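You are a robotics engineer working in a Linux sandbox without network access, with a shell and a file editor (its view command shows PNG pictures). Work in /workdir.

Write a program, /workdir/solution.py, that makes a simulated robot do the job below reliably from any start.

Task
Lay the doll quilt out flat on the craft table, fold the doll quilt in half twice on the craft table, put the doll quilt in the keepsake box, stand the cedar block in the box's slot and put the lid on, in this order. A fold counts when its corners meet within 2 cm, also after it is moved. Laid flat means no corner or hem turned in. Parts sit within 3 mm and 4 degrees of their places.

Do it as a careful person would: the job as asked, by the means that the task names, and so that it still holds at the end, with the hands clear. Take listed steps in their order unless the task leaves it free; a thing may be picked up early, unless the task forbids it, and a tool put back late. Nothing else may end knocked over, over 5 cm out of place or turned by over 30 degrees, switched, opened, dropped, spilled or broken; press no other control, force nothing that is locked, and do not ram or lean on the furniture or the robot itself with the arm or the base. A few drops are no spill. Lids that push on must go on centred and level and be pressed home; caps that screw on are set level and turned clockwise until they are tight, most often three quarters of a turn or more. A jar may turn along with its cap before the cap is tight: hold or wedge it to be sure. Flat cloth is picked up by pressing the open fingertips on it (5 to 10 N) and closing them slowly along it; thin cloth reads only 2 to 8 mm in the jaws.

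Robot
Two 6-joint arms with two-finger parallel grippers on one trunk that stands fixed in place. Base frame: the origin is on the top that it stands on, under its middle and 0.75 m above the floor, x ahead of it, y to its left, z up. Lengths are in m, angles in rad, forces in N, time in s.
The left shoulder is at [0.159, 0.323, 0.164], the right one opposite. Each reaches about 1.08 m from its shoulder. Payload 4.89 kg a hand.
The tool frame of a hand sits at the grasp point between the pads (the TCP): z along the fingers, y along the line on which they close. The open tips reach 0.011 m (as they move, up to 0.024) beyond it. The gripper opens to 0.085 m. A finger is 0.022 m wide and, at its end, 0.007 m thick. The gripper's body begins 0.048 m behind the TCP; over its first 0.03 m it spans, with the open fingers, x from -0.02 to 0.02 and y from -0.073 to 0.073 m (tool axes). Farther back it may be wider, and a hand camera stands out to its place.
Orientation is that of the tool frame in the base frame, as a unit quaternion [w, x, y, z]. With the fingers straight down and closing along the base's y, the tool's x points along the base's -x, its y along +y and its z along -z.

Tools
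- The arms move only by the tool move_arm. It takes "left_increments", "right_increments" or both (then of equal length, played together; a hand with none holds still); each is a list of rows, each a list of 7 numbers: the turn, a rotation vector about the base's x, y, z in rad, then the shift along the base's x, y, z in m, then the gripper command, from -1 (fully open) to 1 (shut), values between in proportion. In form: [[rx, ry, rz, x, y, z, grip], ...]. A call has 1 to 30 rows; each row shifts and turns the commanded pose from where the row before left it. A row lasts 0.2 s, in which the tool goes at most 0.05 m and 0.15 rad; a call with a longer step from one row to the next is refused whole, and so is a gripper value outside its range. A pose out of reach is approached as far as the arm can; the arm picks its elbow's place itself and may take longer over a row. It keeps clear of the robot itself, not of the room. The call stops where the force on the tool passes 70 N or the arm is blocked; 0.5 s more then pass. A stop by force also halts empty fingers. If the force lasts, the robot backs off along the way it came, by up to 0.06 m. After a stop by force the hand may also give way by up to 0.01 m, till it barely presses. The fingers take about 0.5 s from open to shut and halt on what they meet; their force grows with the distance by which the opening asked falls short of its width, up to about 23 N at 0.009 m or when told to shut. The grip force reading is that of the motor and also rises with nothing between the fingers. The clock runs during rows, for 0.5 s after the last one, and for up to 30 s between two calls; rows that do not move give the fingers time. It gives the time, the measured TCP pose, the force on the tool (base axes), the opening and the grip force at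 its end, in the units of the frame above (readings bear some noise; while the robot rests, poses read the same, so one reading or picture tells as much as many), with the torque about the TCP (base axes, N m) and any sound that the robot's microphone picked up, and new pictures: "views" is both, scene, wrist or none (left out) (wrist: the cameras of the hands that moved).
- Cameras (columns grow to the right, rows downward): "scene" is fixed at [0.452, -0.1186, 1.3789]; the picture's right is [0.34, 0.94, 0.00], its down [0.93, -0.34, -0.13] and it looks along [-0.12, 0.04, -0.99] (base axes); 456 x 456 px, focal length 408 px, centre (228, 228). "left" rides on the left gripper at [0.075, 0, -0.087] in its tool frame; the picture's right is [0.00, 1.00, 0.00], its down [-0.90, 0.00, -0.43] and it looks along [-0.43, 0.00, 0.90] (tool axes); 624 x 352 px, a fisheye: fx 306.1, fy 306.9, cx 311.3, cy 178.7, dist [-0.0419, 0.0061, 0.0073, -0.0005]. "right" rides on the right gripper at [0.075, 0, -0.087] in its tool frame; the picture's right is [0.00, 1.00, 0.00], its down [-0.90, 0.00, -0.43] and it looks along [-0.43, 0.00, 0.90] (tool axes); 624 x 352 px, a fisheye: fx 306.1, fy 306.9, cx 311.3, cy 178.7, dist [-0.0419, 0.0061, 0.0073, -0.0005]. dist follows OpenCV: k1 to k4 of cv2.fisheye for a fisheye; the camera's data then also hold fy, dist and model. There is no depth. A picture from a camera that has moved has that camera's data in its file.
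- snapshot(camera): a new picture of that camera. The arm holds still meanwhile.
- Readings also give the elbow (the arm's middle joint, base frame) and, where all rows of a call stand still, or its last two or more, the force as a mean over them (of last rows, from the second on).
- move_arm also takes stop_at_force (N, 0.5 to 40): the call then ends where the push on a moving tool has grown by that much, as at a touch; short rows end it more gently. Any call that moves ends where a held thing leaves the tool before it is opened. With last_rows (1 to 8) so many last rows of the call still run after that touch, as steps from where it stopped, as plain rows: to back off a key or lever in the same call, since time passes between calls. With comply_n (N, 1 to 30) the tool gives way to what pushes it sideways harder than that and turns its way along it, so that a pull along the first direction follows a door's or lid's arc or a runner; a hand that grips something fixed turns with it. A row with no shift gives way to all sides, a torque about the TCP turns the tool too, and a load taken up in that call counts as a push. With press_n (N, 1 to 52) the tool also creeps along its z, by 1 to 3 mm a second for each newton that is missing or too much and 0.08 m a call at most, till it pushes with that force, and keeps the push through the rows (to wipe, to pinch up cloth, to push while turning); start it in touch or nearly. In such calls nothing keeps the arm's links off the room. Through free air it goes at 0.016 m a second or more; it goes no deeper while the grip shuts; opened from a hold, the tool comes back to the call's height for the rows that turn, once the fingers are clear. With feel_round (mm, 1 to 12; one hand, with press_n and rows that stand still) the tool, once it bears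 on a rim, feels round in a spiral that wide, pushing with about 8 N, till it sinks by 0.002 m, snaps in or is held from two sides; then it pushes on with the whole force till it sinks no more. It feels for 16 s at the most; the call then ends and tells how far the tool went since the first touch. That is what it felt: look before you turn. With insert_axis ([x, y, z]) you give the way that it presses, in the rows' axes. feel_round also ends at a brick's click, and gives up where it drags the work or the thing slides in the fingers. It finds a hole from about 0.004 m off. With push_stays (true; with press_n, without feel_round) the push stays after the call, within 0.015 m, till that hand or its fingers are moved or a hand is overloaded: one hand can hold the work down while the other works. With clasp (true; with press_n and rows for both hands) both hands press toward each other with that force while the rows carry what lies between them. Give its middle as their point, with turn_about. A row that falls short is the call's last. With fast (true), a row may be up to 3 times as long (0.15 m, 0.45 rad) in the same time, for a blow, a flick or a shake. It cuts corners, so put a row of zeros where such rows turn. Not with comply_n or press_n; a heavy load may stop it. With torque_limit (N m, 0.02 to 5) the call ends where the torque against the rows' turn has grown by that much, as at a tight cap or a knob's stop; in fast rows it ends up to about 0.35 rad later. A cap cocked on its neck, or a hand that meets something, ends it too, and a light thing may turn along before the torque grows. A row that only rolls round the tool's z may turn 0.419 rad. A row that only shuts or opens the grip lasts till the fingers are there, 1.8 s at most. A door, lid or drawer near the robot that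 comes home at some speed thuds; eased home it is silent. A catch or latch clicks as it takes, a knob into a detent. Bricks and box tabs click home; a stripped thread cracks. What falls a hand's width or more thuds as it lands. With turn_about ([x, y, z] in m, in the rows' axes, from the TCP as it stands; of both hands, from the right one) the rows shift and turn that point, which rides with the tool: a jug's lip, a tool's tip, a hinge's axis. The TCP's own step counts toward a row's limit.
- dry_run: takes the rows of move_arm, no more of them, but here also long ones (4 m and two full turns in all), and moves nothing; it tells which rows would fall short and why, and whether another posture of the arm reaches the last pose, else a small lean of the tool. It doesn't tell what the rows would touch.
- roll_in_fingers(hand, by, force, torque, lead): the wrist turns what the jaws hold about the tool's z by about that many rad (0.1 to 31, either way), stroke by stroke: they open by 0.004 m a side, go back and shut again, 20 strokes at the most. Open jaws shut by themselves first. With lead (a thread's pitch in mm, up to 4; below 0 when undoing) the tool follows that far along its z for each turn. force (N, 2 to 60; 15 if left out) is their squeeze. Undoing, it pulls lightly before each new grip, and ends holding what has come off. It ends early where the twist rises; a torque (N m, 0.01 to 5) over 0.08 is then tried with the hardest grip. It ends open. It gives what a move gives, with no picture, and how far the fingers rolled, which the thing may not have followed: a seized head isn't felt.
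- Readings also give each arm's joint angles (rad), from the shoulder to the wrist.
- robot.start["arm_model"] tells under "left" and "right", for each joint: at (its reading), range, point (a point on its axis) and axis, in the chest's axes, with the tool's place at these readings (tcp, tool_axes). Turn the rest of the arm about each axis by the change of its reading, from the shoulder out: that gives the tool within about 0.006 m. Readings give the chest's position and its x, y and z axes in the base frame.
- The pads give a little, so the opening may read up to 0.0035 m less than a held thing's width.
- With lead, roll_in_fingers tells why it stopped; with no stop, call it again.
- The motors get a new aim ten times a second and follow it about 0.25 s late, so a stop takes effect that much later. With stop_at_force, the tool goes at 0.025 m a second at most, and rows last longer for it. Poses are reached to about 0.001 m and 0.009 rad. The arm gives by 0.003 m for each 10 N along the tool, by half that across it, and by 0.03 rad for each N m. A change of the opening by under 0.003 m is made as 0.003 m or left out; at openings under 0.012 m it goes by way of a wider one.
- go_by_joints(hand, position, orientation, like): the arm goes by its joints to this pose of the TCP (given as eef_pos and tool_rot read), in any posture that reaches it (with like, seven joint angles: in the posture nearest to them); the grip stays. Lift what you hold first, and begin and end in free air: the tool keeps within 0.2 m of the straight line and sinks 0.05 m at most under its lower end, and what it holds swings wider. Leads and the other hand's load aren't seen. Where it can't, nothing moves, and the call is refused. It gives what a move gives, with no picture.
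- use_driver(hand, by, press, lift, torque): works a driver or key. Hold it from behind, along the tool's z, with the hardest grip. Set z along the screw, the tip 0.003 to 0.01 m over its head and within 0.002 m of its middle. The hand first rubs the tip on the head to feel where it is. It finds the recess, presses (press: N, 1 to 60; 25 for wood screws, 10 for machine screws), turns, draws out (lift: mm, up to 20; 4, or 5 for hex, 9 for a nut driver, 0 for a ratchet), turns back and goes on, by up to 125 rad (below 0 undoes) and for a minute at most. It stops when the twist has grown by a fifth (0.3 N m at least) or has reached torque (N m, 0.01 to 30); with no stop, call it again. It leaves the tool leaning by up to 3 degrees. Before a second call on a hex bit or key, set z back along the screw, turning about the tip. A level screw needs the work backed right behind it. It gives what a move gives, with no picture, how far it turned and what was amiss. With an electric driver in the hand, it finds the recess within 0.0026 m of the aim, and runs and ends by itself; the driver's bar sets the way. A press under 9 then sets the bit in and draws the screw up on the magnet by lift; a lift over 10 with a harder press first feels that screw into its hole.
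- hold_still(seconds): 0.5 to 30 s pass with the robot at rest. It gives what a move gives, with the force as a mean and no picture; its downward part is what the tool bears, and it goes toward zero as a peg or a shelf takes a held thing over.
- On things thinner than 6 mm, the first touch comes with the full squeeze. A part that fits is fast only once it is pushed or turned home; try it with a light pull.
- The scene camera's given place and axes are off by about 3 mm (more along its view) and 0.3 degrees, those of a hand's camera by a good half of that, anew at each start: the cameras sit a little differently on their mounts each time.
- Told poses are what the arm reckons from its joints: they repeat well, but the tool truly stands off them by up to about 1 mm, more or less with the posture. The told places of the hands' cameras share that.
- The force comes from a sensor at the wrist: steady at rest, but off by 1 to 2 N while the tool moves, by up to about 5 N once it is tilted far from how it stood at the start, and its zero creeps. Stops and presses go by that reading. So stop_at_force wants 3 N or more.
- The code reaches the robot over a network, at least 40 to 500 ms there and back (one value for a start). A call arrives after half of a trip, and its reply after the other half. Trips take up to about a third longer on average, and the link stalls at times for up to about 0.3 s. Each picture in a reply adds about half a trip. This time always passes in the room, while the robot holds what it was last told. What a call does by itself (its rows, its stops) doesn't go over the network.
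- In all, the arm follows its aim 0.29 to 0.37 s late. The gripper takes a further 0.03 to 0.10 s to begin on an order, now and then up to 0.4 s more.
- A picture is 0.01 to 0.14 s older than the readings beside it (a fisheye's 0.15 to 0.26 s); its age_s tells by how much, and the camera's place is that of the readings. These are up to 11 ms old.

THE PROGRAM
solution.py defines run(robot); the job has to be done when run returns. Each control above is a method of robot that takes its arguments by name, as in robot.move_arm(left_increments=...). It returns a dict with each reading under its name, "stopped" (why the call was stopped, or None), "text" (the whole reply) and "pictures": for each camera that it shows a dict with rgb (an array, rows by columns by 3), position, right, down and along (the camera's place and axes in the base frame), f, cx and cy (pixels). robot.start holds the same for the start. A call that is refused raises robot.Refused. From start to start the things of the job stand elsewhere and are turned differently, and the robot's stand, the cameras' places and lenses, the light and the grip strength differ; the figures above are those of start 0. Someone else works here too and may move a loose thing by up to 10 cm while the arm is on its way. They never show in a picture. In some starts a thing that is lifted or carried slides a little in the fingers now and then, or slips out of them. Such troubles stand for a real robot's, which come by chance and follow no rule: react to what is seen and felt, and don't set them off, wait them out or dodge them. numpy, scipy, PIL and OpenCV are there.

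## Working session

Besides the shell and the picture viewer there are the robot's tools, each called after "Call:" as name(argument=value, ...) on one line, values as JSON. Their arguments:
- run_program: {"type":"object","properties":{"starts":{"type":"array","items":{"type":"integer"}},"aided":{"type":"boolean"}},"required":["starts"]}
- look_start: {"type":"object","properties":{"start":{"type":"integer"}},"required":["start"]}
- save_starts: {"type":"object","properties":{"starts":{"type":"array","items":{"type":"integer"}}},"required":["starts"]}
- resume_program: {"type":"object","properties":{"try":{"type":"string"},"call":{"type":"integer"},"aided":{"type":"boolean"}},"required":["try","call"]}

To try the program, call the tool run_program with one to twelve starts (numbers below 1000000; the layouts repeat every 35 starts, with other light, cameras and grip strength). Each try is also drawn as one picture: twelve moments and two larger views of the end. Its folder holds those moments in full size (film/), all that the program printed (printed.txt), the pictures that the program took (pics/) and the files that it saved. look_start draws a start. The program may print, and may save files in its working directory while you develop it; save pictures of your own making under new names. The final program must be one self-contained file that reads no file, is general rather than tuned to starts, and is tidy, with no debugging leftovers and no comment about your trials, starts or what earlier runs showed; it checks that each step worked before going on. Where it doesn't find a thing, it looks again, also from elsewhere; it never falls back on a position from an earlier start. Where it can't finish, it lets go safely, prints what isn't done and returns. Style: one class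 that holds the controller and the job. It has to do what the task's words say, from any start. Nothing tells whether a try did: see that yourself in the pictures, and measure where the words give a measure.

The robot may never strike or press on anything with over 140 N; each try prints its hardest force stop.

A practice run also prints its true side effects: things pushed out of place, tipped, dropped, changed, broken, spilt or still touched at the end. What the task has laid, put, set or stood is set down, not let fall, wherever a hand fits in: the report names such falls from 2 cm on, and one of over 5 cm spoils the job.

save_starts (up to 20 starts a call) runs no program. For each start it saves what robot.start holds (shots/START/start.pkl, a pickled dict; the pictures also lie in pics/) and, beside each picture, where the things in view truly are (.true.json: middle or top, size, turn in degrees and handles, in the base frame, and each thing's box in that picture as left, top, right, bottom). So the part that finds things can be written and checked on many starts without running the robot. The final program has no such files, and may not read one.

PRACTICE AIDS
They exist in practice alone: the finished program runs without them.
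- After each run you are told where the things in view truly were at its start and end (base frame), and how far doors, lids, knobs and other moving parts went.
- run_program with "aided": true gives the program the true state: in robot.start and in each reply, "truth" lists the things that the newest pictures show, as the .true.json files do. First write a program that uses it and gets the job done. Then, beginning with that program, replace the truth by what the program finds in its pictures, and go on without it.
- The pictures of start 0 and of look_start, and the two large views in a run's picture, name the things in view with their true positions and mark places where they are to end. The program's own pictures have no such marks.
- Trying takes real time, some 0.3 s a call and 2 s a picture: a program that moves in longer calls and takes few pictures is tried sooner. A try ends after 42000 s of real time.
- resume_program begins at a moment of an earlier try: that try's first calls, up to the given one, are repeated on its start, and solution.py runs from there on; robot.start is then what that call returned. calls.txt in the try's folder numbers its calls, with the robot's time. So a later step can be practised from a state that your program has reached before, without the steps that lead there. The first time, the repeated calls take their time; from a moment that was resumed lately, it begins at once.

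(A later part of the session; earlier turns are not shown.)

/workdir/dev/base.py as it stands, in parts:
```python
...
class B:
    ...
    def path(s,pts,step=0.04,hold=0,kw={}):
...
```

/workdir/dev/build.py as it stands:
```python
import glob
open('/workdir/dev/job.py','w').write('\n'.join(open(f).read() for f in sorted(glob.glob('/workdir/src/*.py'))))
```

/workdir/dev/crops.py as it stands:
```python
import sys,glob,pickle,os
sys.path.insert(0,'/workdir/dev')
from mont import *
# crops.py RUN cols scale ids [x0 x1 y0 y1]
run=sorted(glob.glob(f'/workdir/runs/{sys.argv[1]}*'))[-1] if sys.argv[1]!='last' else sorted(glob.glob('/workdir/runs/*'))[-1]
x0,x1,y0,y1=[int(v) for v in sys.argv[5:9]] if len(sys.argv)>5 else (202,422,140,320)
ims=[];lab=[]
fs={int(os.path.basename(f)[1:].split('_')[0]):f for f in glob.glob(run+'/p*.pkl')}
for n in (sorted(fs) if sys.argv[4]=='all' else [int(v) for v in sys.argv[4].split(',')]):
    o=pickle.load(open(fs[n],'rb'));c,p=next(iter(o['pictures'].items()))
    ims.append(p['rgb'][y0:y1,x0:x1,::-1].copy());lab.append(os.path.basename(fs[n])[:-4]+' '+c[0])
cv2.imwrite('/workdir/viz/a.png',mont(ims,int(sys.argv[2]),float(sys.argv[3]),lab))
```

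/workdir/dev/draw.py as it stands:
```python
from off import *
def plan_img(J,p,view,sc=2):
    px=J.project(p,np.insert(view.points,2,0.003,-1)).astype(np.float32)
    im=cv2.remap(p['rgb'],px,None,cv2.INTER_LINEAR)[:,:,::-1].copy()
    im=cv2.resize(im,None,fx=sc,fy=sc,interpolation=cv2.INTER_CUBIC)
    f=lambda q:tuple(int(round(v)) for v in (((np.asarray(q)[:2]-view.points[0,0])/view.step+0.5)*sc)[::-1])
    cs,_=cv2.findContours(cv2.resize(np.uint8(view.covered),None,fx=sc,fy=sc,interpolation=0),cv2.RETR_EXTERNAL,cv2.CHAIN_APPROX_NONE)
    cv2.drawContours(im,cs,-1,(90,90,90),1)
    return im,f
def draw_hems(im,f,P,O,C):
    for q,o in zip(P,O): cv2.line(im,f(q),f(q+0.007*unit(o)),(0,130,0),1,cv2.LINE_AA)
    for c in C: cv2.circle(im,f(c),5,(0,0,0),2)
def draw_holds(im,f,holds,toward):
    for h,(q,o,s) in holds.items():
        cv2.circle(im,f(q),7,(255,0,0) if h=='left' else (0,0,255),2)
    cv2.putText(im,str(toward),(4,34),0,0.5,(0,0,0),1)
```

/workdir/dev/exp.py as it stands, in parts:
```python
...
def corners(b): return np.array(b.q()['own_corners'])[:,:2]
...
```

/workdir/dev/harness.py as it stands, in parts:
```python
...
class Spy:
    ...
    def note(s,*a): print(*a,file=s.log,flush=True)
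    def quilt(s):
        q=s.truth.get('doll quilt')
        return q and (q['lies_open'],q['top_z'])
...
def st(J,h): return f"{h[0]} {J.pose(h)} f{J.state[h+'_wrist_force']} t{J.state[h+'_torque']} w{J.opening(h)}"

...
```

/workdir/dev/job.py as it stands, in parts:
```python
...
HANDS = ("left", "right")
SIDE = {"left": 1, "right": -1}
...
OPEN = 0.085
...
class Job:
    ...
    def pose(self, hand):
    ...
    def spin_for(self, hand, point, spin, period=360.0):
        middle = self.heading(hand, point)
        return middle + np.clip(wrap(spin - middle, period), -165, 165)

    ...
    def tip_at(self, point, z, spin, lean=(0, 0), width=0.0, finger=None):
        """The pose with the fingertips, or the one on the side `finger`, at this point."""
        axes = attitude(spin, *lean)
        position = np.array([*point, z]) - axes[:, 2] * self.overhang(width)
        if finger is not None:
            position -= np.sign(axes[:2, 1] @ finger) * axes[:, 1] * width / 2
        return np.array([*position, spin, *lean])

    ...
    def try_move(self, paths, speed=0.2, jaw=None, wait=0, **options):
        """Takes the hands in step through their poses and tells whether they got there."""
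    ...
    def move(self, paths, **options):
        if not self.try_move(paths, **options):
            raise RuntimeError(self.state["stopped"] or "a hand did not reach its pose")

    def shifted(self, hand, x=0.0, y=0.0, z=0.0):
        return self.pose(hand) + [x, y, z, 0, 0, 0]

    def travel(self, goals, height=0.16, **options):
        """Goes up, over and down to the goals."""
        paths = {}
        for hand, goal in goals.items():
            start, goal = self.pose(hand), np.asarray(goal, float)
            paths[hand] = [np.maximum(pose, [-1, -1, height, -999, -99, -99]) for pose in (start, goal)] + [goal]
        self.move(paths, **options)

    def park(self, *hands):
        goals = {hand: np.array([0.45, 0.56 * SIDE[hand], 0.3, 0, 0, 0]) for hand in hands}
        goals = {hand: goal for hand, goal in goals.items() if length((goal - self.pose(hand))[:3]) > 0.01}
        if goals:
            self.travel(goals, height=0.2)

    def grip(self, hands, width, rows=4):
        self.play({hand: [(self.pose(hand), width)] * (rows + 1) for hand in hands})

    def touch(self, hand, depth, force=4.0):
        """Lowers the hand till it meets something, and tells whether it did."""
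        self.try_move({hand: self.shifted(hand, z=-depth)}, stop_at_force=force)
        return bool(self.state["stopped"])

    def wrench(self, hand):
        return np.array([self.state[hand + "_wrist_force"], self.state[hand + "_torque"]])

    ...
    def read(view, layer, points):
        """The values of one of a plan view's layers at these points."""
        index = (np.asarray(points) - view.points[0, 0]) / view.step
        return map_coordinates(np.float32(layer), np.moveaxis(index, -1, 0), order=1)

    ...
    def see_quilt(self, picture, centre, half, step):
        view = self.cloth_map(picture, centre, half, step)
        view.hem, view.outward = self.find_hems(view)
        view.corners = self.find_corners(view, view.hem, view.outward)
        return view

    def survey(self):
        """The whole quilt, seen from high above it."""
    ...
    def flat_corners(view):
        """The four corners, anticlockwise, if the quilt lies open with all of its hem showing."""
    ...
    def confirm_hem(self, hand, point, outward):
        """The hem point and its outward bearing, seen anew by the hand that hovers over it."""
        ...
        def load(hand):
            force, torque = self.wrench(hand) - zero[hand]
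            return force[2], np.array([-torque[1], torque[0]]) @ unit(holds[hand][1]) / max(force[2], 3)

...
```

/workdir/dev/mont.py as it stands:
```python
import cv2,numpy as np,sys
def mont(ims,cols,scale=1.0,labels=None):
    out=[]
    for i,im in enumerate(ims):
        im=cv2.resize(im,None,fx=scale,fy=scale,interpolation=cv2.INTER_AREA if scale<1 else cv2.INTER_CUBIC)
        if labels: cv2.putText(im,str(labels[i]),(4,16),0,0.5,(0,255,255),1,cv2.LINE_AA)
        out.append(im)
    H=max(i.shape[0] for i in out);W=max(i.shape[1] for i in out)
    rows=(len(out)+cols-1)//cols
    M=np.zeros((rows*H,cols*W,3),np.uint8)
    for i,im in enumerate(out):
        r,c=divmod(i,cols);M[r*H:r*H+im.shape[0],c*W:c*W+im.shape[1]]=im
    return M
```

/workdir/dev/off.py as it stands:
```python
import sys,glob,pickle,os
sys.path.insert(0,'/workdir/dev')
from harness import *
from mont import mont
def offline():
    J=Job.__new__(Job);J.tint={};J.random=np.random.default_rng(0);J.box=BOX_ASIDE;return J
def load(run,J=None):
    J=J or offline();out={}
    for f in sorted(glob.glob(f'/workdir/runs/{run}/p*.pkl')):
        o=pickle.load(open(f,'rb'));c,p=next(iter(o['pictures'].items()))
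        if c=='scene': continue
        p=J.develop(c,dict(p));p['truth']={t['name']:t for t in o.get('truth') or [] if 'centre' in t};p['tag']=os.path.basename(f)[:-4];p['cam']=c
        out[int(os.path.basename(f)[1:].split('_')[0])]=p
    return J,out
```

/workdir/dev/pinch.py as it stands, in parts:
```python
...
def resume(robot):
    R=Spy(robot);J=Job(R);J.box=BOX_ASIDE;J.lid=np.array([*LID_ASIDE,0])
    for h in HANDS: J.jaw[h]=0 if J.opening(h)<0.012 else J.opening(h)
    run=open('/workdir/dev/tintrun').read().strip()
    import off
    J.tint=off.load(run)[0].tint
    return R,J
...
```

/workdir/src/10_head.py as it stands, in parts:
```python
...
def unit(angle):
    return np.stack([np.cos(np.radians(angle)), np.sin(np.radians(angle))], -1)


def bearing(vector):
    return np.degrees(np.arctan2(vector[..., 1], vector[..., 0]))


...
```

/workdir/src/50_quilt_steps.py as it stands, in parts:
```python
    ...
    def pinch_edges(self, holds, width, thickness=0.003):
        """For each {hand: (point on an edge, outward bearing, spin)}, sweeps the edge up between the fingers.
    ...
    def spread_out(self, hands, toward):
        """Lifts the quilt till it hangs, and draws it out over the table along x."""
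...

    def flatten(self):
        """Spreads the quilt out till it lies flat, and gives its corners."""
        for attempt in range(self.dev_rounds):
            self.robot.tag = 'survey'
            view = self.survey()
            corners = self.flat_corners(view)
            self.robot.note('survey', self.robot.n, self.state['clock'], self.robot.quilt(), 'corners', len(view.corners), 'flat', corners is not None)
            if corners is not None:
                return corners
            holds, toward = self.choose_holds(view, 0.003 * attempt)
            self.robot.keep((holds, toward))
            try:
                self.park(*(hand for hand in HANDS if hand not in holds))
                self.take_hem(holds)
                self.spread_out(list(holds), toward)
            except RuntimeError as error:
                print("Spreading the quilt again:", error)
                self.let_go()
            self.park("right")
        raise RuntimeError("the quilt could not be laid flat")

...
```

View /workdir/viz/a.png

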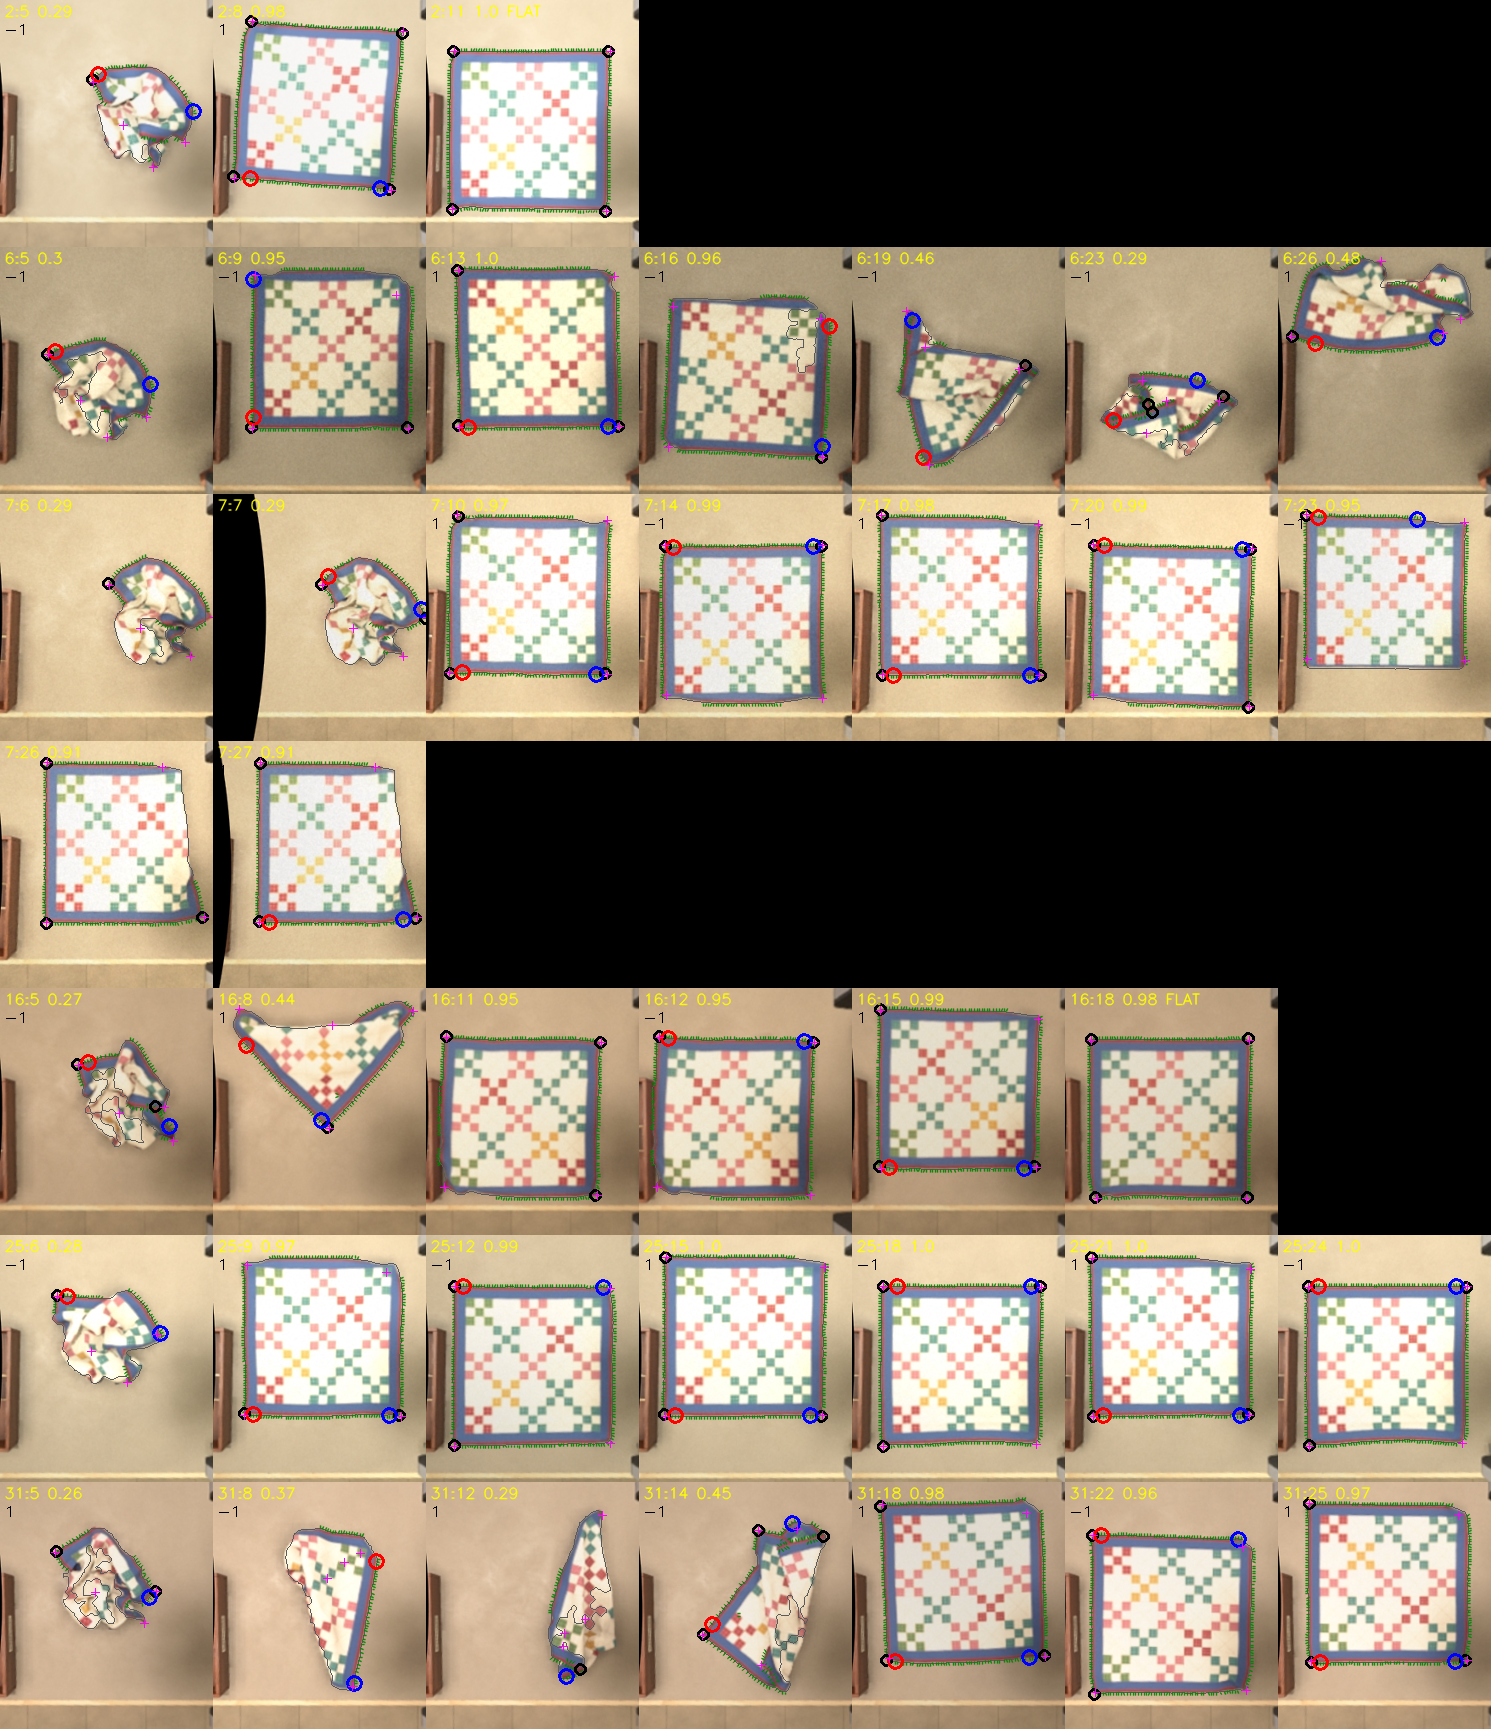

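```bash
cd /workdir; grep -n snapshot runs/077_start25/calls.txt | cut -c1-80 | sed -n 9,19p; sed -n 100,128p runs/077_start25/calls.txt | cut -c1-150; for s in 7 6 31 16 2; do echo $s; grep snapshot runs/077_start$s/calls.txt | awk '{printf "%d:%s ", NR, $1}'; echo; done
```

```text
70:70 167.9 s snapshot
73:73 176.4 s snapshot
75:75 177.7 s snapshot
98:98 230.9 s snapshot
101:101 239.7 s snapshot
103:103 241.0 s snapshot
126:126 294.9 s snapshot
129:129 303.8 s snapshot
131:131 305.1 s snapshot
153:153 356.6 s snapshot
156:156 365.0 s snapshot
100 239.6 s hold_still
101 239.7 s snapshot
102 240.9 s hold_still
103 241.0 s snapshot
104 242.6 s move_arm
105 244.9 s move_arm
106 247.2 s move_arm
107 248.5 s move_arm
108 249.7 s move_arm
109 251.0 s move_arm
110 252.2 s move_arm
111 254.7 s move_arm
112 261.2 s move_arm
113 262.3 s move_arm
114 263.3 s move_arm
115 267.0 s move_arm
116 268.4 s move_arm
117 275.0 s move_arm
118 278.1 s move_arm
119 279.4 s move_arm
120 280.6 s move_arm
121 282.5 s move_arm
122 283.7 s move_arm
123 287.6 s move_arm
124 293.8 s move_arm
125 294.9 s hold_still
126 294.9 s snapshot
127 302.7 s move_arm
128 303.8 s hold_still
7
1:5 2:14 3:23 4:27 5:30 6:33 7:37 8:41 9:43 10:66 11:69 12:71 13:85 14:107 15:110 16:112 17:135 18:138 19:140 20:163 21:166 22:168 23:191 24:194 25:196 26:219 27:223 28:226 29:228 
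6
1:5 2:14 3:18 4:29 5:32 6:36 7:38 8:52 9:74 10:77 11:79 12:93 13:115 14:118 15:120 16:143 17:146 18:148 19:169 20:172 21:174 22:188 23:208 24:211 25:213 26:236 27:239 28:241 
31
1:5 2:14 3:18 4:21 5:24 6:27 7:39 8:58 9:62 10:64 11:78 12:102 13:105 14:122 15:125 16:127 17:141 18:161 19:164 20:166 21:180 22:201 23:204 24:206 25:229 26:232 27:234 
16
1:5 2:14 3:18 4:21 5:24 6:28 7:30 8:53 9:57 10:59 11:81 12:85 13:88 14:90 15:113 16:116 17:118 18:141 19:144 20:147 21:166 22:169 
2
1:5 2:14 3:18 4:21 5:24 6:28 7:30 8:53 9:56 10:58 11:81 12:84 13:87 14:106 15:109 
```

```bash
cd /workdir; echo 077_start25 > dev/tintrun; python - <<'E'
p='src/50_quilt_steps.py';s=open(p).read()
s=s.replace("""    def flatten(self):""","""    def drag(self, points, way, distance):
        \"\"\"Presses the fingertips on the cloth at these points and draws it along, which unrolls a trailing hem.\"\"\"
        self.travel({hand: self.tip_at(point, 0.02, self.spin_for(hand, point, bearing(way), 180), width=0.015)
                     for hand, point in points.items()}, height=0.11, jaw=0.015)
        for hand in points:
            self.touch(hand, 0.03)
        self.try_move({hand: self.shifted(hand, *way * distance) for hand in points}, speed=0.05)
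        self.robot.note('  dragged', {h: self.wrench(h)[0] for h in points})
        self.move({hand: self.shifted(hand, z=0.1) for hand in points})

    def flatten(self):""")
open(p,'w').write(s)
E
python dev/build.py
cat > solution.py <<'E'
import sys;sys.path.insert(0,'/workdir/dev')
from pinch import *
@guarded
def run(robot):
    R,J=resume(robot)
    def S(t):
        R.tag=t
        for h in HANDS: R.snapshot(camera=h)
        R.note(t,R.n,st(J,'left'),st(J,'right'),R.truth['doll quilt']['own_corners'],R.quilt())
    def look():
        J.park('right');R.tag='survey';v=J.survey();print(R.n,R.truth['doll quilt']['own_corners'],R.quilt(),J.flat_corners(v) is not None);return v
    holds={h:(J.pose(h)[:2],180,J.pose(h)[3]) for h in HANDS}
    holds={h:(*J.confirm_hem(h,p,o),s) for h,(p,o,s) in holds.items()}
    holds={h:(p,o,s) for h,(p,o,s) in holds.items()}
    print(holds)
    J.pinch_edges(holds,0.04);S('pinched')
    def slip(hands,way):
        S('down');J.grip(HANDS,0.02,rows=2);S('open')
        J.try_move({h:J.shifted(h,*0.03*way,0.015) for h in HANDS},speed=0.08);S('swept')
        J.grip(HANDS,OPEN,rows=3);S('wide')
        J.try_move({h:J.shifted(h,z=0.1) for h in HANDS});S('up')
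    J.slip_off=slip
    J.spread_out(HANDS,-1)
    v=look()
    c=v.corners[np.argsort(-v.corners[:,0])[:2]];c=c[np.argsort(-c[:,1])]
    J.drag({h:p+[-0.012,-0.025*SIDE[h]] for h,p in zip(HANDS,c)},unit(0),0.06)
    look()
E
```

```text
(no output)
```

Call:
resume_program(try="runs/077_start25", call=103, aided=true)

```text
start 25: the program ran to its end; ended at 320 s after 49 calls; force stops 0; side effects: none; picture: runs/078_start25/film.png
truly, at the start (base frame, m): doll quilt middle [0.417, 0.044, 0.02], its own corners [[0.438, 0.013, 0.001], [0.511, 0.097, 0.007], [0.396, 0.168, 0.001], [0.307, -0.068, 0.002]], 28% lying open; craft table top [0.34, 0.05, 0.0], turned 90.0 degrees; keepsake box top [0.467, -0.24, 0.006], turned -86.0 degrees; keepsake box middle [0.486, -0.239, 0.032], turned -86.0 degrees; cedar block middle [0.605, 0.406, 0.009], turned 96.0 degrees; keepsake box lid middle [0.407, 0.426, 0.022], turned -162.0 degrees
truly, at the end (base frame, m): doll quilt middle [0.424, 0.056, 0.001], its own corners [[0.595, -0.146, 0.001], [0.625, 0.226, 0.001], [0.252, 0.258, 0.001], [0.223, -0.114, 0.001]], 100% lying open; craft table top [0.34, 0.05, 0.0], turned 90.0 degrees; keepsake box top [0.519, -0.328, 0.006], turned -1.0 degrees; keepsake box middle [0.52, -0.309, 0.032], turned -1.0 degrees; cedar block middle [0.605, 0.406, 0.009], turned 96.0 degrees; keepsake box lid middle [0.332, 0.55, 0.022], turned 180.0 degrees
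{'left': (array([0.291, 0.211]), np.float64(180.0), np.float64(-97.21839520505662)), 'right': (array([ 0.286, -0.106]), np.float64(-172.53240488268733), np.float64(89.83791869503708))}
15 [[0.589, -0.143, 0.001], [0.588, 0.228, 0.001], [0.242, 0.231, 0.001], [0.226, -0.138, 0.002]] (1.0, 0.018) False
16 [[0.595, -0.146, 0.001], [0.625, 0.226, 0.001], [0.252, 0.258, 0.001], [0.223, -0.114, 0.001]] (1.0, 0.007) True
```

```bash
cd /workdir; cut -c1-330 runs/078*/log.txt; python dev/crops.py last 4 1.5 3,5,7,9,11,13,15,16,4,6,8,10,12,14 190 434 110 330
```

```text
  edge {'left': [-3.0, 2.2, 12.1, 20.7], 'right': [-2.1, 1.9, 9.0, 21.9]}
  pinched {'left': 0.0028, 'right': 0.0028}
pinched 4 l [  0.322   0.212   0.028 -97.38   -0.248  -0.065] f[0.0, 0.1, -1.2] t[-0.05, -0.03, 0.01] w0.0028 r [ 0.318 -0.102  0.028 90.    -0.     0.   ] f[0.6, 1.1, -0.1] t[-0.16, 0.08, 0.0] w0.0028 [[0.658, -0.136, 0.001], [0.655, 0.231, 0.001], [0.325, 0.236, 0.004], [0.314, -0.128, 0.004]] (0.95, 0.022)
  spread 0.32430098673917107
down 6 l [  0.251   0.212   0.031 -90.162  -0.162   0.   ] f[-0.1, -1.6, -0.6] t[-0.12, -0.02, 0.0] w0.0028 r [ 0.25  -0.113  0.03  90.     0.    -0.162] f[0.6, 2.4, 0.8] t[0.0, 0.06, -0.01] w0.0028 [[0.588, -0.143, 0.001], [0.588, 0.228, 0.001], [0.251, 0.236, 0.007], [0.246, -0.139, 0.006]] (0.96, 0.025)
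open 8 l [  0.251   0.212   0.031 -90.162  -0.     -0.   ] f[0.0, 0.4, -0.3] t[-0.04, -0.01, 0.01] w0.0201 r [ 0.25  -0.113  0.03  90.    -0.081  0.243] f[0.6, 0.0, 0.6] t[0.01, 0.09, -0.01] w0.0201 [[0.589, -0.143, 0.001], [0.588, 0.228, 0.001], [0.247, 0.232, 0.003], [0.237, -0.138, 0.004]] (0.99, 0.022)
swept 10 l [  0.221   0.212   0.046 -90.162  -0.162   0.   ] f[0.2, -0.3, -0.8] t[0.05, 0.02, 0.01] w0.0201 r [ 0.22  -0.113  0.045 90.    -0.162  0.324] f[0.4, 0.9, 0.1] t[-0.14, 0.08, -0.01] w0.0201 [[0.589, -0.143, 0.001], [0.588, 0.228, 0.001], [0.242, 0.231, 0.001], [0.226, -0.138, 0.002]] (1.0, 0.018)
wide 12 l [  0.221   0.212   0.045 -90.162  -0.     -0.   ] f[0.6, -0.3, -0.5] t[0.03, 0.06, 0.02] w0.0853 r [ 0.221 -0.113  0.045 90.    -0.162  0.324] f[0.4, 0.9, 0.3] t[-0.14, 0.07, -0.01] w0.0849 [[0.589, -0.143, 0.001], [0.588, 0.228, 0.001], [0.242, 0.231, 0.001], [0.226, -0.138, 0.002]] (1.0, 0.018)
up 14 l [  0.221   0.212   0.146 -90.162  -0.081   0.081] f[0.4, 0.0, -0.9] t[-0.01, 0.05, -0.02] w0.0853 r [ 0.22  -0.113  0.145 90.    -0.081  0.081] f[0.1, 1.2, -0.2] t[-0.18, 0.03, -0.01] w0.0849 [[0.589, -0.143, 0.001], [0.588, 0.228, 0.001], [0.242, 0.231, 0.001], [0.226, -0.138, 0.002]] (1.0, 0.018)
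  dragged {'left': array([ 0. ,  0.1, -0.4]), 'right': array([-0.3,  0.4,  0.3])}
```

View /workdir/viz/a.png

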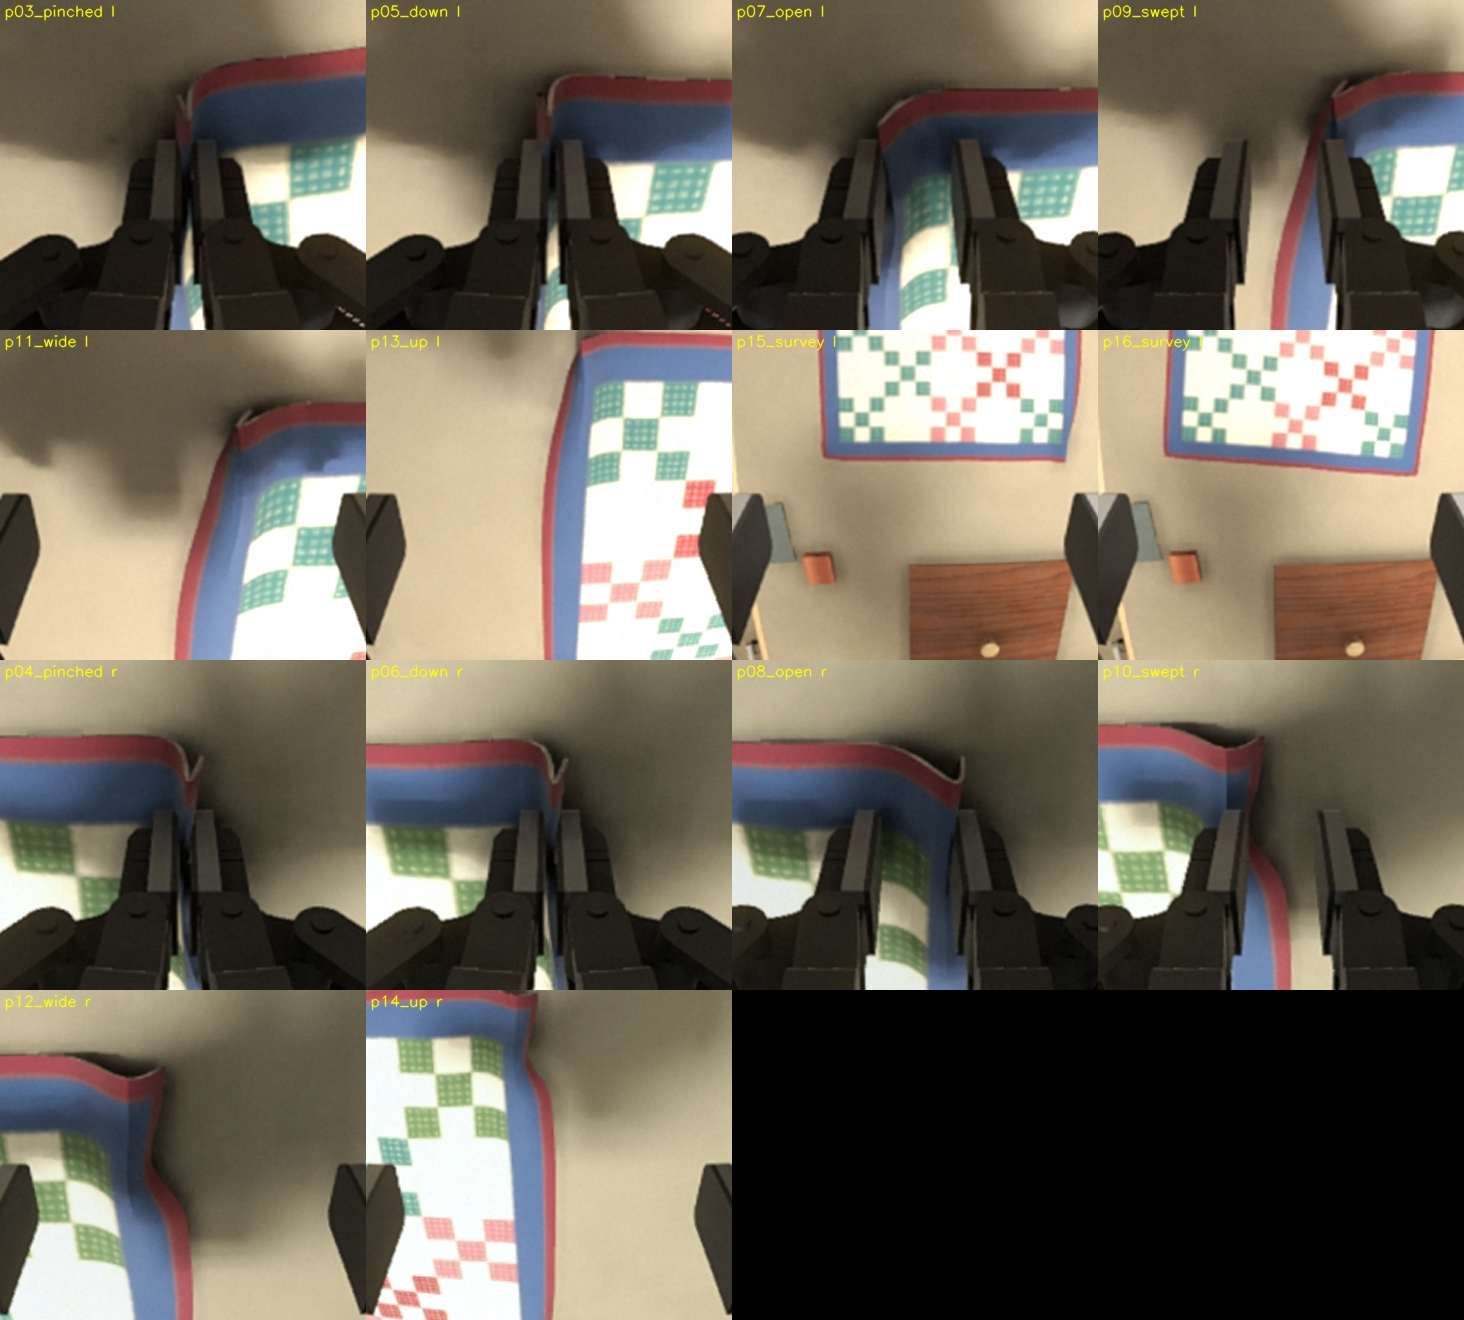

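```bash
cd /workdir; sed -n 112,122p runs/077_start7/calls.txt | cut -c1-200; grep -A3 -B3 "70 N" runs/077_start7/log.txt | cut -c1-400; python - <<'E'
import pickle
print(pickle.load(open('/workdir/runs/077_start7/k14.pkl','rb')))
E
ls runs/077_start7; cat > /tmp/a.py <<'E'
import sys;sys.path.insert(0,'/workdir/dev')
from draw import *
ims=[]
for run,ns in (('077_start2',(14,15)),('077_start16',(21,22))):
    J,P=load(run)
    for n in ns:
        p=P[n]
        v=J.see_quilt(p,FOLDED,(0.24,0.16),0.001);im,f=plan_img(J,p,v,1.2);draw_hems(im,f,v.hem,v.outward,v.corners)
        for c in p['truth']['doll quilt']['own_corners']: cv2.drawMarker(im,f(c),(255,0,255),cv2.MARKER_CROSS,8)
        ims.append(im)
cv2.imwrite('viz/a.png',np.hstack(ims))
E
python /tmp/a.py
```

```text
112 262.9 s snapshot
113 264.8 s move_arm
114 267.3 s move_arm
115 269.8 s move_arm
116 271.2 s move_arm
117 273.4 s move_arm
118 274.8 s move_arm
119 276.2 s move_arm
120 278.5 s move_arm
121 285.4 s move_arm
122 286.6 s move_arm
  spread 0.33350053972969823
survey 14 252.3 (0.99, 0.019) corners 2 flat False
  edge {'left': [-2.4, 1.4, 9.7, 14.7], 'right': [-2.1, 2.2, 8.7, 19.1]}
   stopped 16 close stopped in row 8 (left hand): the force on the tool passed its limit at 70 N (the readings are from after the stop); the
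  pinched {'left': 0.0023, 'right': 0.0029}
  spread 0.3347003734685696
survey 17 321.3 (0.98, 0.02) corners 3 flat False
({'left': (array([0.287, 0.208]), np.float64(180.0), np.float64(-90.00000000000003)), 'right': (array([ 0.289, -0.12 ]), np.float64(172.5), np.float64(82.5))}, -1)
calls.txt
film
film.png
k07.pkl
k10.pkl
k14.pkl
k17.pkl
k20.pkl
k23.pkl
k27.pkl
log.txt
p01_.pkl
p02_.pkl
p03_.pkl
p04_.pkl
p05_.pkl
p06_survey.pkl
p07_survey.pkl
p08_close.pkl
p09_close.pkl
p10_survey.pkl
p11_close.pkl
p12_close.pkl
p13_close.pkl
p14_survey.pkl
p15_close.pkl
p16_close.pkl
p17_survey.pkl
p18_close.pkl
p19_close.pkl
p20_survey.pkl
p21_close.pkl
p22_close.pkl
p23_survey.pkl
p24_close.pkl
p25_close.pkl
p26_survey.pkl
p27_survey.pkl
p28_close.pkl
p29_close.pkl
pics
printed.txt
solution.py
```

View /workdir/viz/a.png

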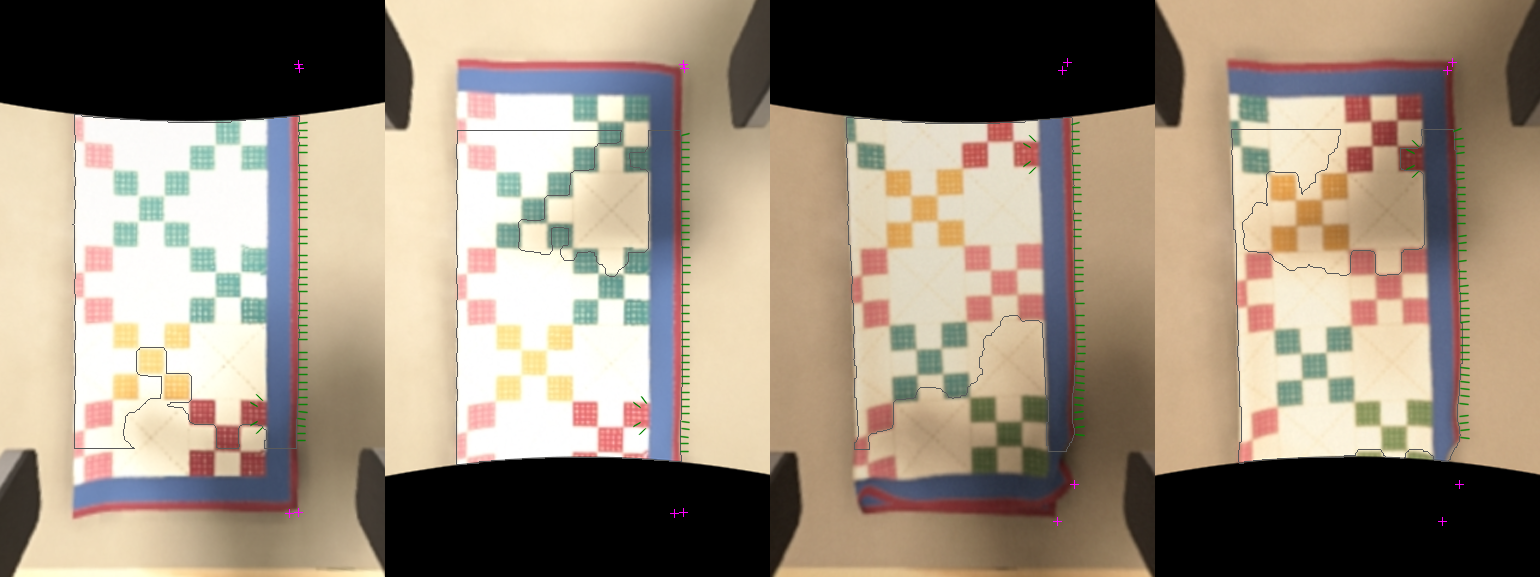

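```bash
cd /workdir; echo 077_start7 > dev/tintrun
cat > solution.py <<'E'
import sys;sys.path.insert(0,'/workdir/dev')
from pinch import *
@guarded
def run(robot):
    print(robot.start['text'][:1500])
E
```

```text
(no output)
```

Call:
resume_program(try="runs/077_start7", call=116, aided=true)

```text
start 7: the program ran to its end; ended at 271 s after 0 calls; force stops 0; side effects: doll quilt is still touched; picture: runs/079_start7/film.png
truly, at the start (base frame, m): doll quilt middle [0.455, 0.159, 0.021], its own corners [[0.479, 0.128, 0.001], [0.546, 0.246, 0.024], [0.453, 0.302, 0.001], [0.377, 0.055, 0.001]], 29% lying open; craft table top [0.29, 0.1, 0.0], turned 90.0 degrees; keepsake box top [0.454, -0.221, 0.006], turned -71.0 degrees; keepsake box middle [0.472, -0.215, 0.032], turned -71.0 degrees; cedar block middle [0.639, 0.422, 0.03], turned 22.0 degrees; keepsake box lid middle [0.378, 0.467, 0.022], turned 100.0 degrees
truly, at the end (base frame, m): doll quilt middle [0.471, 0.043, 0.001], its own corners [[0.637, -0.137, 0.001], [0.643, 0.23, 0.001], [0.285, 0.229, 0.001], [0.283, -0.139, 0.003]], 99% lying open; craft table top [0.29, 0.1, 0.0], turned 90.0 degrees; keepsake box top [0.519, -0.329, 0.006], turned -2.0 degrees; keepsake box middle [0.52, -0.31, 0.032], turned -2.0 degrees; cedar block middle [0.639, 0.422, 0.03], turned 22.0 degrees; keepsake box lid middle [0.378, 0.467, 0.022], turned 100.0 degrees; cedar block board middle [0.623, 0.373, 0.004], turned 97.0 degrees
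clock: 271.2
left_eef_pos: [0.3009, 0.2075, 0.0238]
left_tool_rot: [0.02, 0.744, 0.668, 0.022]
left_wrist_force: [-0.5, 0.4, 8.4]
left_mean force: [-0.53, 0.36, 8.18]
left_torque: [0.02, 0.2, 0.0]
left_opening: 0.0408
left_gripper_force: 1.3
left_joint angles: [0.305, -0.082, 0.0, 2.644, 2.618, 1.587, -1.374]
left_elbow: [0.025, 0.424, 0.5882]
right_eef_pos: [0.3034, -0.1198, 0.0236]
right_tool_rot: [0.02, -0.673, 0.739, -0.021]
right_wrist_force: [-0.3, -1.0, 6.6]
right_mean force: [-0.37, -0.98, 6.3]
right_torque: [-0.01, 0.09, 0.0]
right_opening: 0.0408
right_gripper_force: 0.5
right_joint angles: [0.559, 0.089, 0.0, 2.466, 2.601, 1.606, -0.922]
right_elbow: [0.088, -0.3941, 0.5869]
left joints allow a turn about the tool's z of: [1.571, -4.363]
right joints allow a turn about the tool's z of: [3.84, -2.094]
chest position: [0.0, -0.0002, 0.164]
chest axes: [[1.0, 0.0, 0.0001], [0.0, 1.0, 0.0], [-0.0001, 0.0, 1.0]]
```

Call:
resume_program(try="runs/077_start7", call=117, aided=true)

```text
start 7: the program ran to its end; ended at 273 s after 0 calls; force stops 0; side effects: doll quilt is still touched; picture: runs/080_start7/film.png
truly, at the start (base frame, m): doll quilt middle [0.455, 0.159, 0.021], its own corners [[0.479, 0.128, 0.001], [0.546, 0.246, 0.024], [0.453, 0.302, 0.001], [0.377, 0.055, 0.001]], 29% lying open; craft table top [0.29, 0.1, 0.0], turned 90.0 degrees; keepsake box top [0.454, -0.221, 0.006], turned -71.0 degrees; keepsake box middle [0.472, -0.215, 0.032], turned -71.0 degrees; cedar block middle [0.639, 0.422, 0.03], turned 22.0 degrees; keepsake box lid middle [0.378, 0.467, 0.022], turned 100.0 degrees
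truly, at the end (base frame, m): doll quilt middle [0.471, 0.043, 0.001], its own corners [[0.637, -0.137, 0.001], [0.643, 0.23, 0.001], [0.285, 0.229, 0.001], [0.283, -0.139, 0.003]], 99% lying open; craft table top [0.29, 0.1, 0.0], turned 90.0 degrees; keepsake box top [0.519, -0.329, 0.006], turned -2.0 degrees; keepsake box middle [0.52, -0.31, 0.032], turned -2.0 degrees; cedar block middle [0.639, 0.422, 0.03], turned 22.0 degrees; keepsake box lid middle [0.378, 0.467, 0.022], turned 100.0 degrees; cedar block board middle [0.623, 0.373, 0.004], turned 97.0 degrees
clock: 273.4
left_eef_pos: [0.3013, 0.2074, 0.0235]
left_tool_rot: [0.016, 0.744, 0.668, 0.016]
left_wrist_force: [-1.0, 0.0, 9.4]
left_mean force: [-0.93, 0.03, 9.27]
left_torque: [0.09, 0.18, 0.02]
left_opening: 0.0411
left_gripper_force: 1.5
left_joint angles: [0.302, -0.079, 0.0, 2.635, 2.601, 1.583, -1.377]
left_elbow: [0.026, 0.423, 0.5882]
right_eef_pos: [0.3034, -0.1198, 0.0234]
right_tool_rot: [0.016, -0.673, 0.739, -0.018]
right_wrist_force: [-2.5, -2.8, 12.8]
right_mean force: [-2.51, -2.5, 12.38]
right_torque: [0.03, 0.29, 0.01]
right_opening: 0.0403
right_gripper_force: 2.2
right_joint angles: [0.553, 0.091, 0.0, 2.463, 2.59, 1.599, -0.925]
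right_elbow: [0.089, -0.3941, 0.5869]
left joints allow a turn about the tool's z of: [1.571, -4.363]
right joints allow a turn about the tool's z of: [3.84, -2.094]
chest position: [0.0, -0.0002, 0.164]
chest axes: [[1.0, 0.0, 0.0002], [0.0, 1.0, 0.0], [-0.0002, 0.0, 1.0]]
```

```bash
cd /workdir; python - <<'E'
import pickle,glob
s=pickle.load(open(sorted(glob.glob('shots/*/start.pkl'))[0],'rb'))
import pprint
pprint.pprint(s['arm_model']['left'],width=170,compact=True)
E
cat > solution.py <<'E'
import sys;sys.path.insert(0,'/workdir/dev')
from pinch import *
@guarded
def run(robot):
    print(robot.start['text'][:1000])
E
```

```text
{'at': [-0.79482, -0.24976, 0.0, 1.77535, 1.52507, 1.5708, -0.795],
 'axis': [[0.0, 0.0, -1.0], [-0.7137, 0.7004, 0.0], [0.0, 0.0, 0.0], [-0.7137, 0.7004, 0.0], [0.7137, -0.7004, 0.0], [0.7004, 0.7137, -0.0006], [0.0003, 0.0005, 1.0]],
 'point': [[0.06, 0.42, 0.0], [0.1585, 0.3233, 0.0], [0.1585, 0.3233, 0.0], [-0.0086, 0.3401, 0.4118], [0.2657, 0.6196, 0.4296], [0.3563, 0.5307, 0.4296],
           [0.4264, 0.602, 0.3295]],
 'range': [[-2.96706, 2.96706], [-1.65806, 1.95477], [0.0, 0.0], [0.03491, 2.86234], [-1.15192, 4.76475], [-2.96706, 2.96706], [-3.05433, 3.05433]],
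 'slides': [False, False, False, False, False, False, False],
 'tcp': [0.4263, 0.6019, 0.1875],
 'tool_axes': [[-1.0, 0.0001, 0.0003], [0.0001, 1.0, -0.0005], [-0.0003, -0.0005, -1.0]]}
```

Call:
resume_program(try="runs/077_start7", call=118, aided=true)

```text
start 7: the program ran to its end; ended at 275 s after 0 calls; force stops 0; side effects: doll quilt is still touched; picture: runs/081_start7/film.png
truly, at the start (base frame, m): doll quilt middle [0.455, 0.159, 0.021], its own corners [[0.479, 0.128, 0.001], [0.546, 0.246, 0.024], [0.453, 0.302, 0.001], [0.377, 0.055, 0.001]], 29% lying open; craft table top [0.29, 0.1, 0.0], turned 90.0 degrees; keepsake box top [0.454, -0.221, 0.006], turned -71.0 degrees; keepsake box middle [0.472, -0.215, 0.032], turned -71.0 degrees; cedar block middle [0.639, 0.422, 0.03], turned 22.0 degrees; keepsake box lid middle [0.378, 0.467, 0.022], turned 100.0 degrees
truly, at the end (base frame, m): doll quilt middle [0.471, 0.043, 0.001], its own corners [[0.637, -0.137, 0.001], [0.643, 0.23, 0.001], [0.285, 0.229, 0.001], [0.283, -0.139, 0.003]], 99% lying open; craft table top [0.29, 0.1, 0.0], turned 90.0 degrees; keepsake box top [0.519, -0.329, 0.006], turned -2.0 degrees; keepsake box middle [0.52, -0.31, 0.032], turned -2.0 degrees; cedar block middle [0.639, 0.422, 0.03], turned 22.0 degrees; keepsake box lid middle [0.378, 0.467, 0.022], turned 100.0 degrees; cedar block board middle [0.623, 0.373, 0.004], turned 97.0 degrees
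clock: 274.8
left_eef_pos: [0.3015, 0.2073, 0.0233]
left_tool_rot: [0.011, 0.744, 0.668, 0.014]
left_wrist_force: [-1.2, -0.4, 9.3]
left_mean force: [-1.29, -0.18, 9.36]
left_torque: [0.1, 0.13, 0.0]
left_opening: 0.0408
left_gripper_force: 1.3
left_joint angles: [0.304, -0.073, 0.0, 2.627, 2.585, 1.585, -1.375]
left_elbow: [0.028, 0.423, 0.5882]
right_eef_pos: [0.3034, -0.1198, 0.0234]
right_tool_rot: [0.014, -0.674, 0.739, -0.016]
right_wrist_force: [-1.6, -2.2, 9.7]
right_mean force: [-1.45, -2.24, 9.52]
right_torque: [0.01, 0.19, 0.01]
right_opening: 0.04
right_gripper_force: 1.6
right_joint angles: [0.552, 0.091, 0.0, 2.461, 2.583, 1.595, -0.927]
right_elbow: [0.089, -0.3941, 0.5869]
left joints allow a turn about the tool's z of: [1.571, -4.363]
right joints allow a turn about the tool's z of: [3.84, -2.094]
chest position: [0.0, -0.0002, 0.164]
chest axes: [[1.0, 0.0, 0.0002], [0.0, 1.0, 0.0], [-0.0002, 0.0, 1.0]]
```

Call:
resume_program(try="runs/077_start7", call=119, aided=true)

```text
start 7: the program ran to its end; ended at 276 s after 0 calls; force stops 0; side effects: doll quilt is still touched; picture: runs/082_start7/film.png
truly, at the start (base frame, m): doll quilt middle [0.455, 0.159, 0.021], its own corners [[0.479, 0.128, 0.001], [0.546, 0.246, 0.024], [0.453, 0.302, 0.001], [0.377, 0.055, 0.001]], 29% lying open; craft table top [0.29, 0.1, 0.0], turned 90.0 degrees; keepsake box top [0.454, -0.221, 0.006], turned -71.0 degrees; keepsake box middle [0.472, -0.215, 0.032], turned -71.0 degrees; cedar block middle [0.639, 0.422, 0.03], turned 22.0 degrees; keepsake box lid middle [0.378, 0.467, 0.022], turned 100.0 degrees
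truly, at the end (base frame, m): doll quilt middle [0.471, 0.043, 0.001], its own corners [[0.637, -0.137, 0.001], [0.643, 0.23, 0.001], [0.285, 0.229, 0.001], [0.283, -0.139, 0.003]], 99% lying open; craft table top [0.29, 0.1, 0.0], turned 90.0 degrees; keepsake box top [0.519, -0.329, 0.006], turned -2.0 degrees; keepsake box middle [0.52, -0.31, 0.032], turned -2.0 degrees; cedar block middle [0.639, 0.422, 0.03], turned 22.0 degrees; keepsake box lid middle [0.378, 0.467, 0.022], turned 100.0 degrees; cedar block board middle [0.623, 0.373, 0.004], turned 97.0 degrees
clock: 276.2
left_eef_pos: [0.3016, 0.2074, 0.0232]
left_tool_rot: [0.01, 0.744, 0.668, 0.012]
left_wrist_force: [-1.6, -0.2, 10.0]
left_mean force: [-1.64, 0.18, 9.91]
left_torque: [0.13, 0.02, 0.02]
left_opening: 0.0408
left_gripper_force: 1.2
left_joint angles: [0.3, -0.073, 0.0, 2.625, 2.581, 1.581, -1.379]
left_elbow: [0.028, 0.423, 0.5882]
right_eef_pos: [0.3035, -0.1197, 0.0233]
right_tool_rot: [0.013, -0.674, 0.739, -0.014]
right_wrist_force: [-1.0, -2.0, 9.4]
right_mean force: [-1.04, -2.18, 9.36]
right_torque: [0.01, 0.18, 0.01]
right_opening: 0.04
right_gripper_force: 1.5
right_joint angles: [0.55, 0.091, 0.0, 2.457, 2.58, 1.593, -0.929]
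right_elbow: [0.089, -0.3941, 0.5869]
left joints allow a turn about the tool's z of: [1.571, -4.363]
right joints allow a turn about the tool's z of: [3.84, -2.094]
chest position: [0.0, -0.0002, 0.164]
chest axes: [[1.0, 0.0, 0.0002], [0.0, 1.0, 0.0], [-0.0002, 0.0, 1.0]]
```

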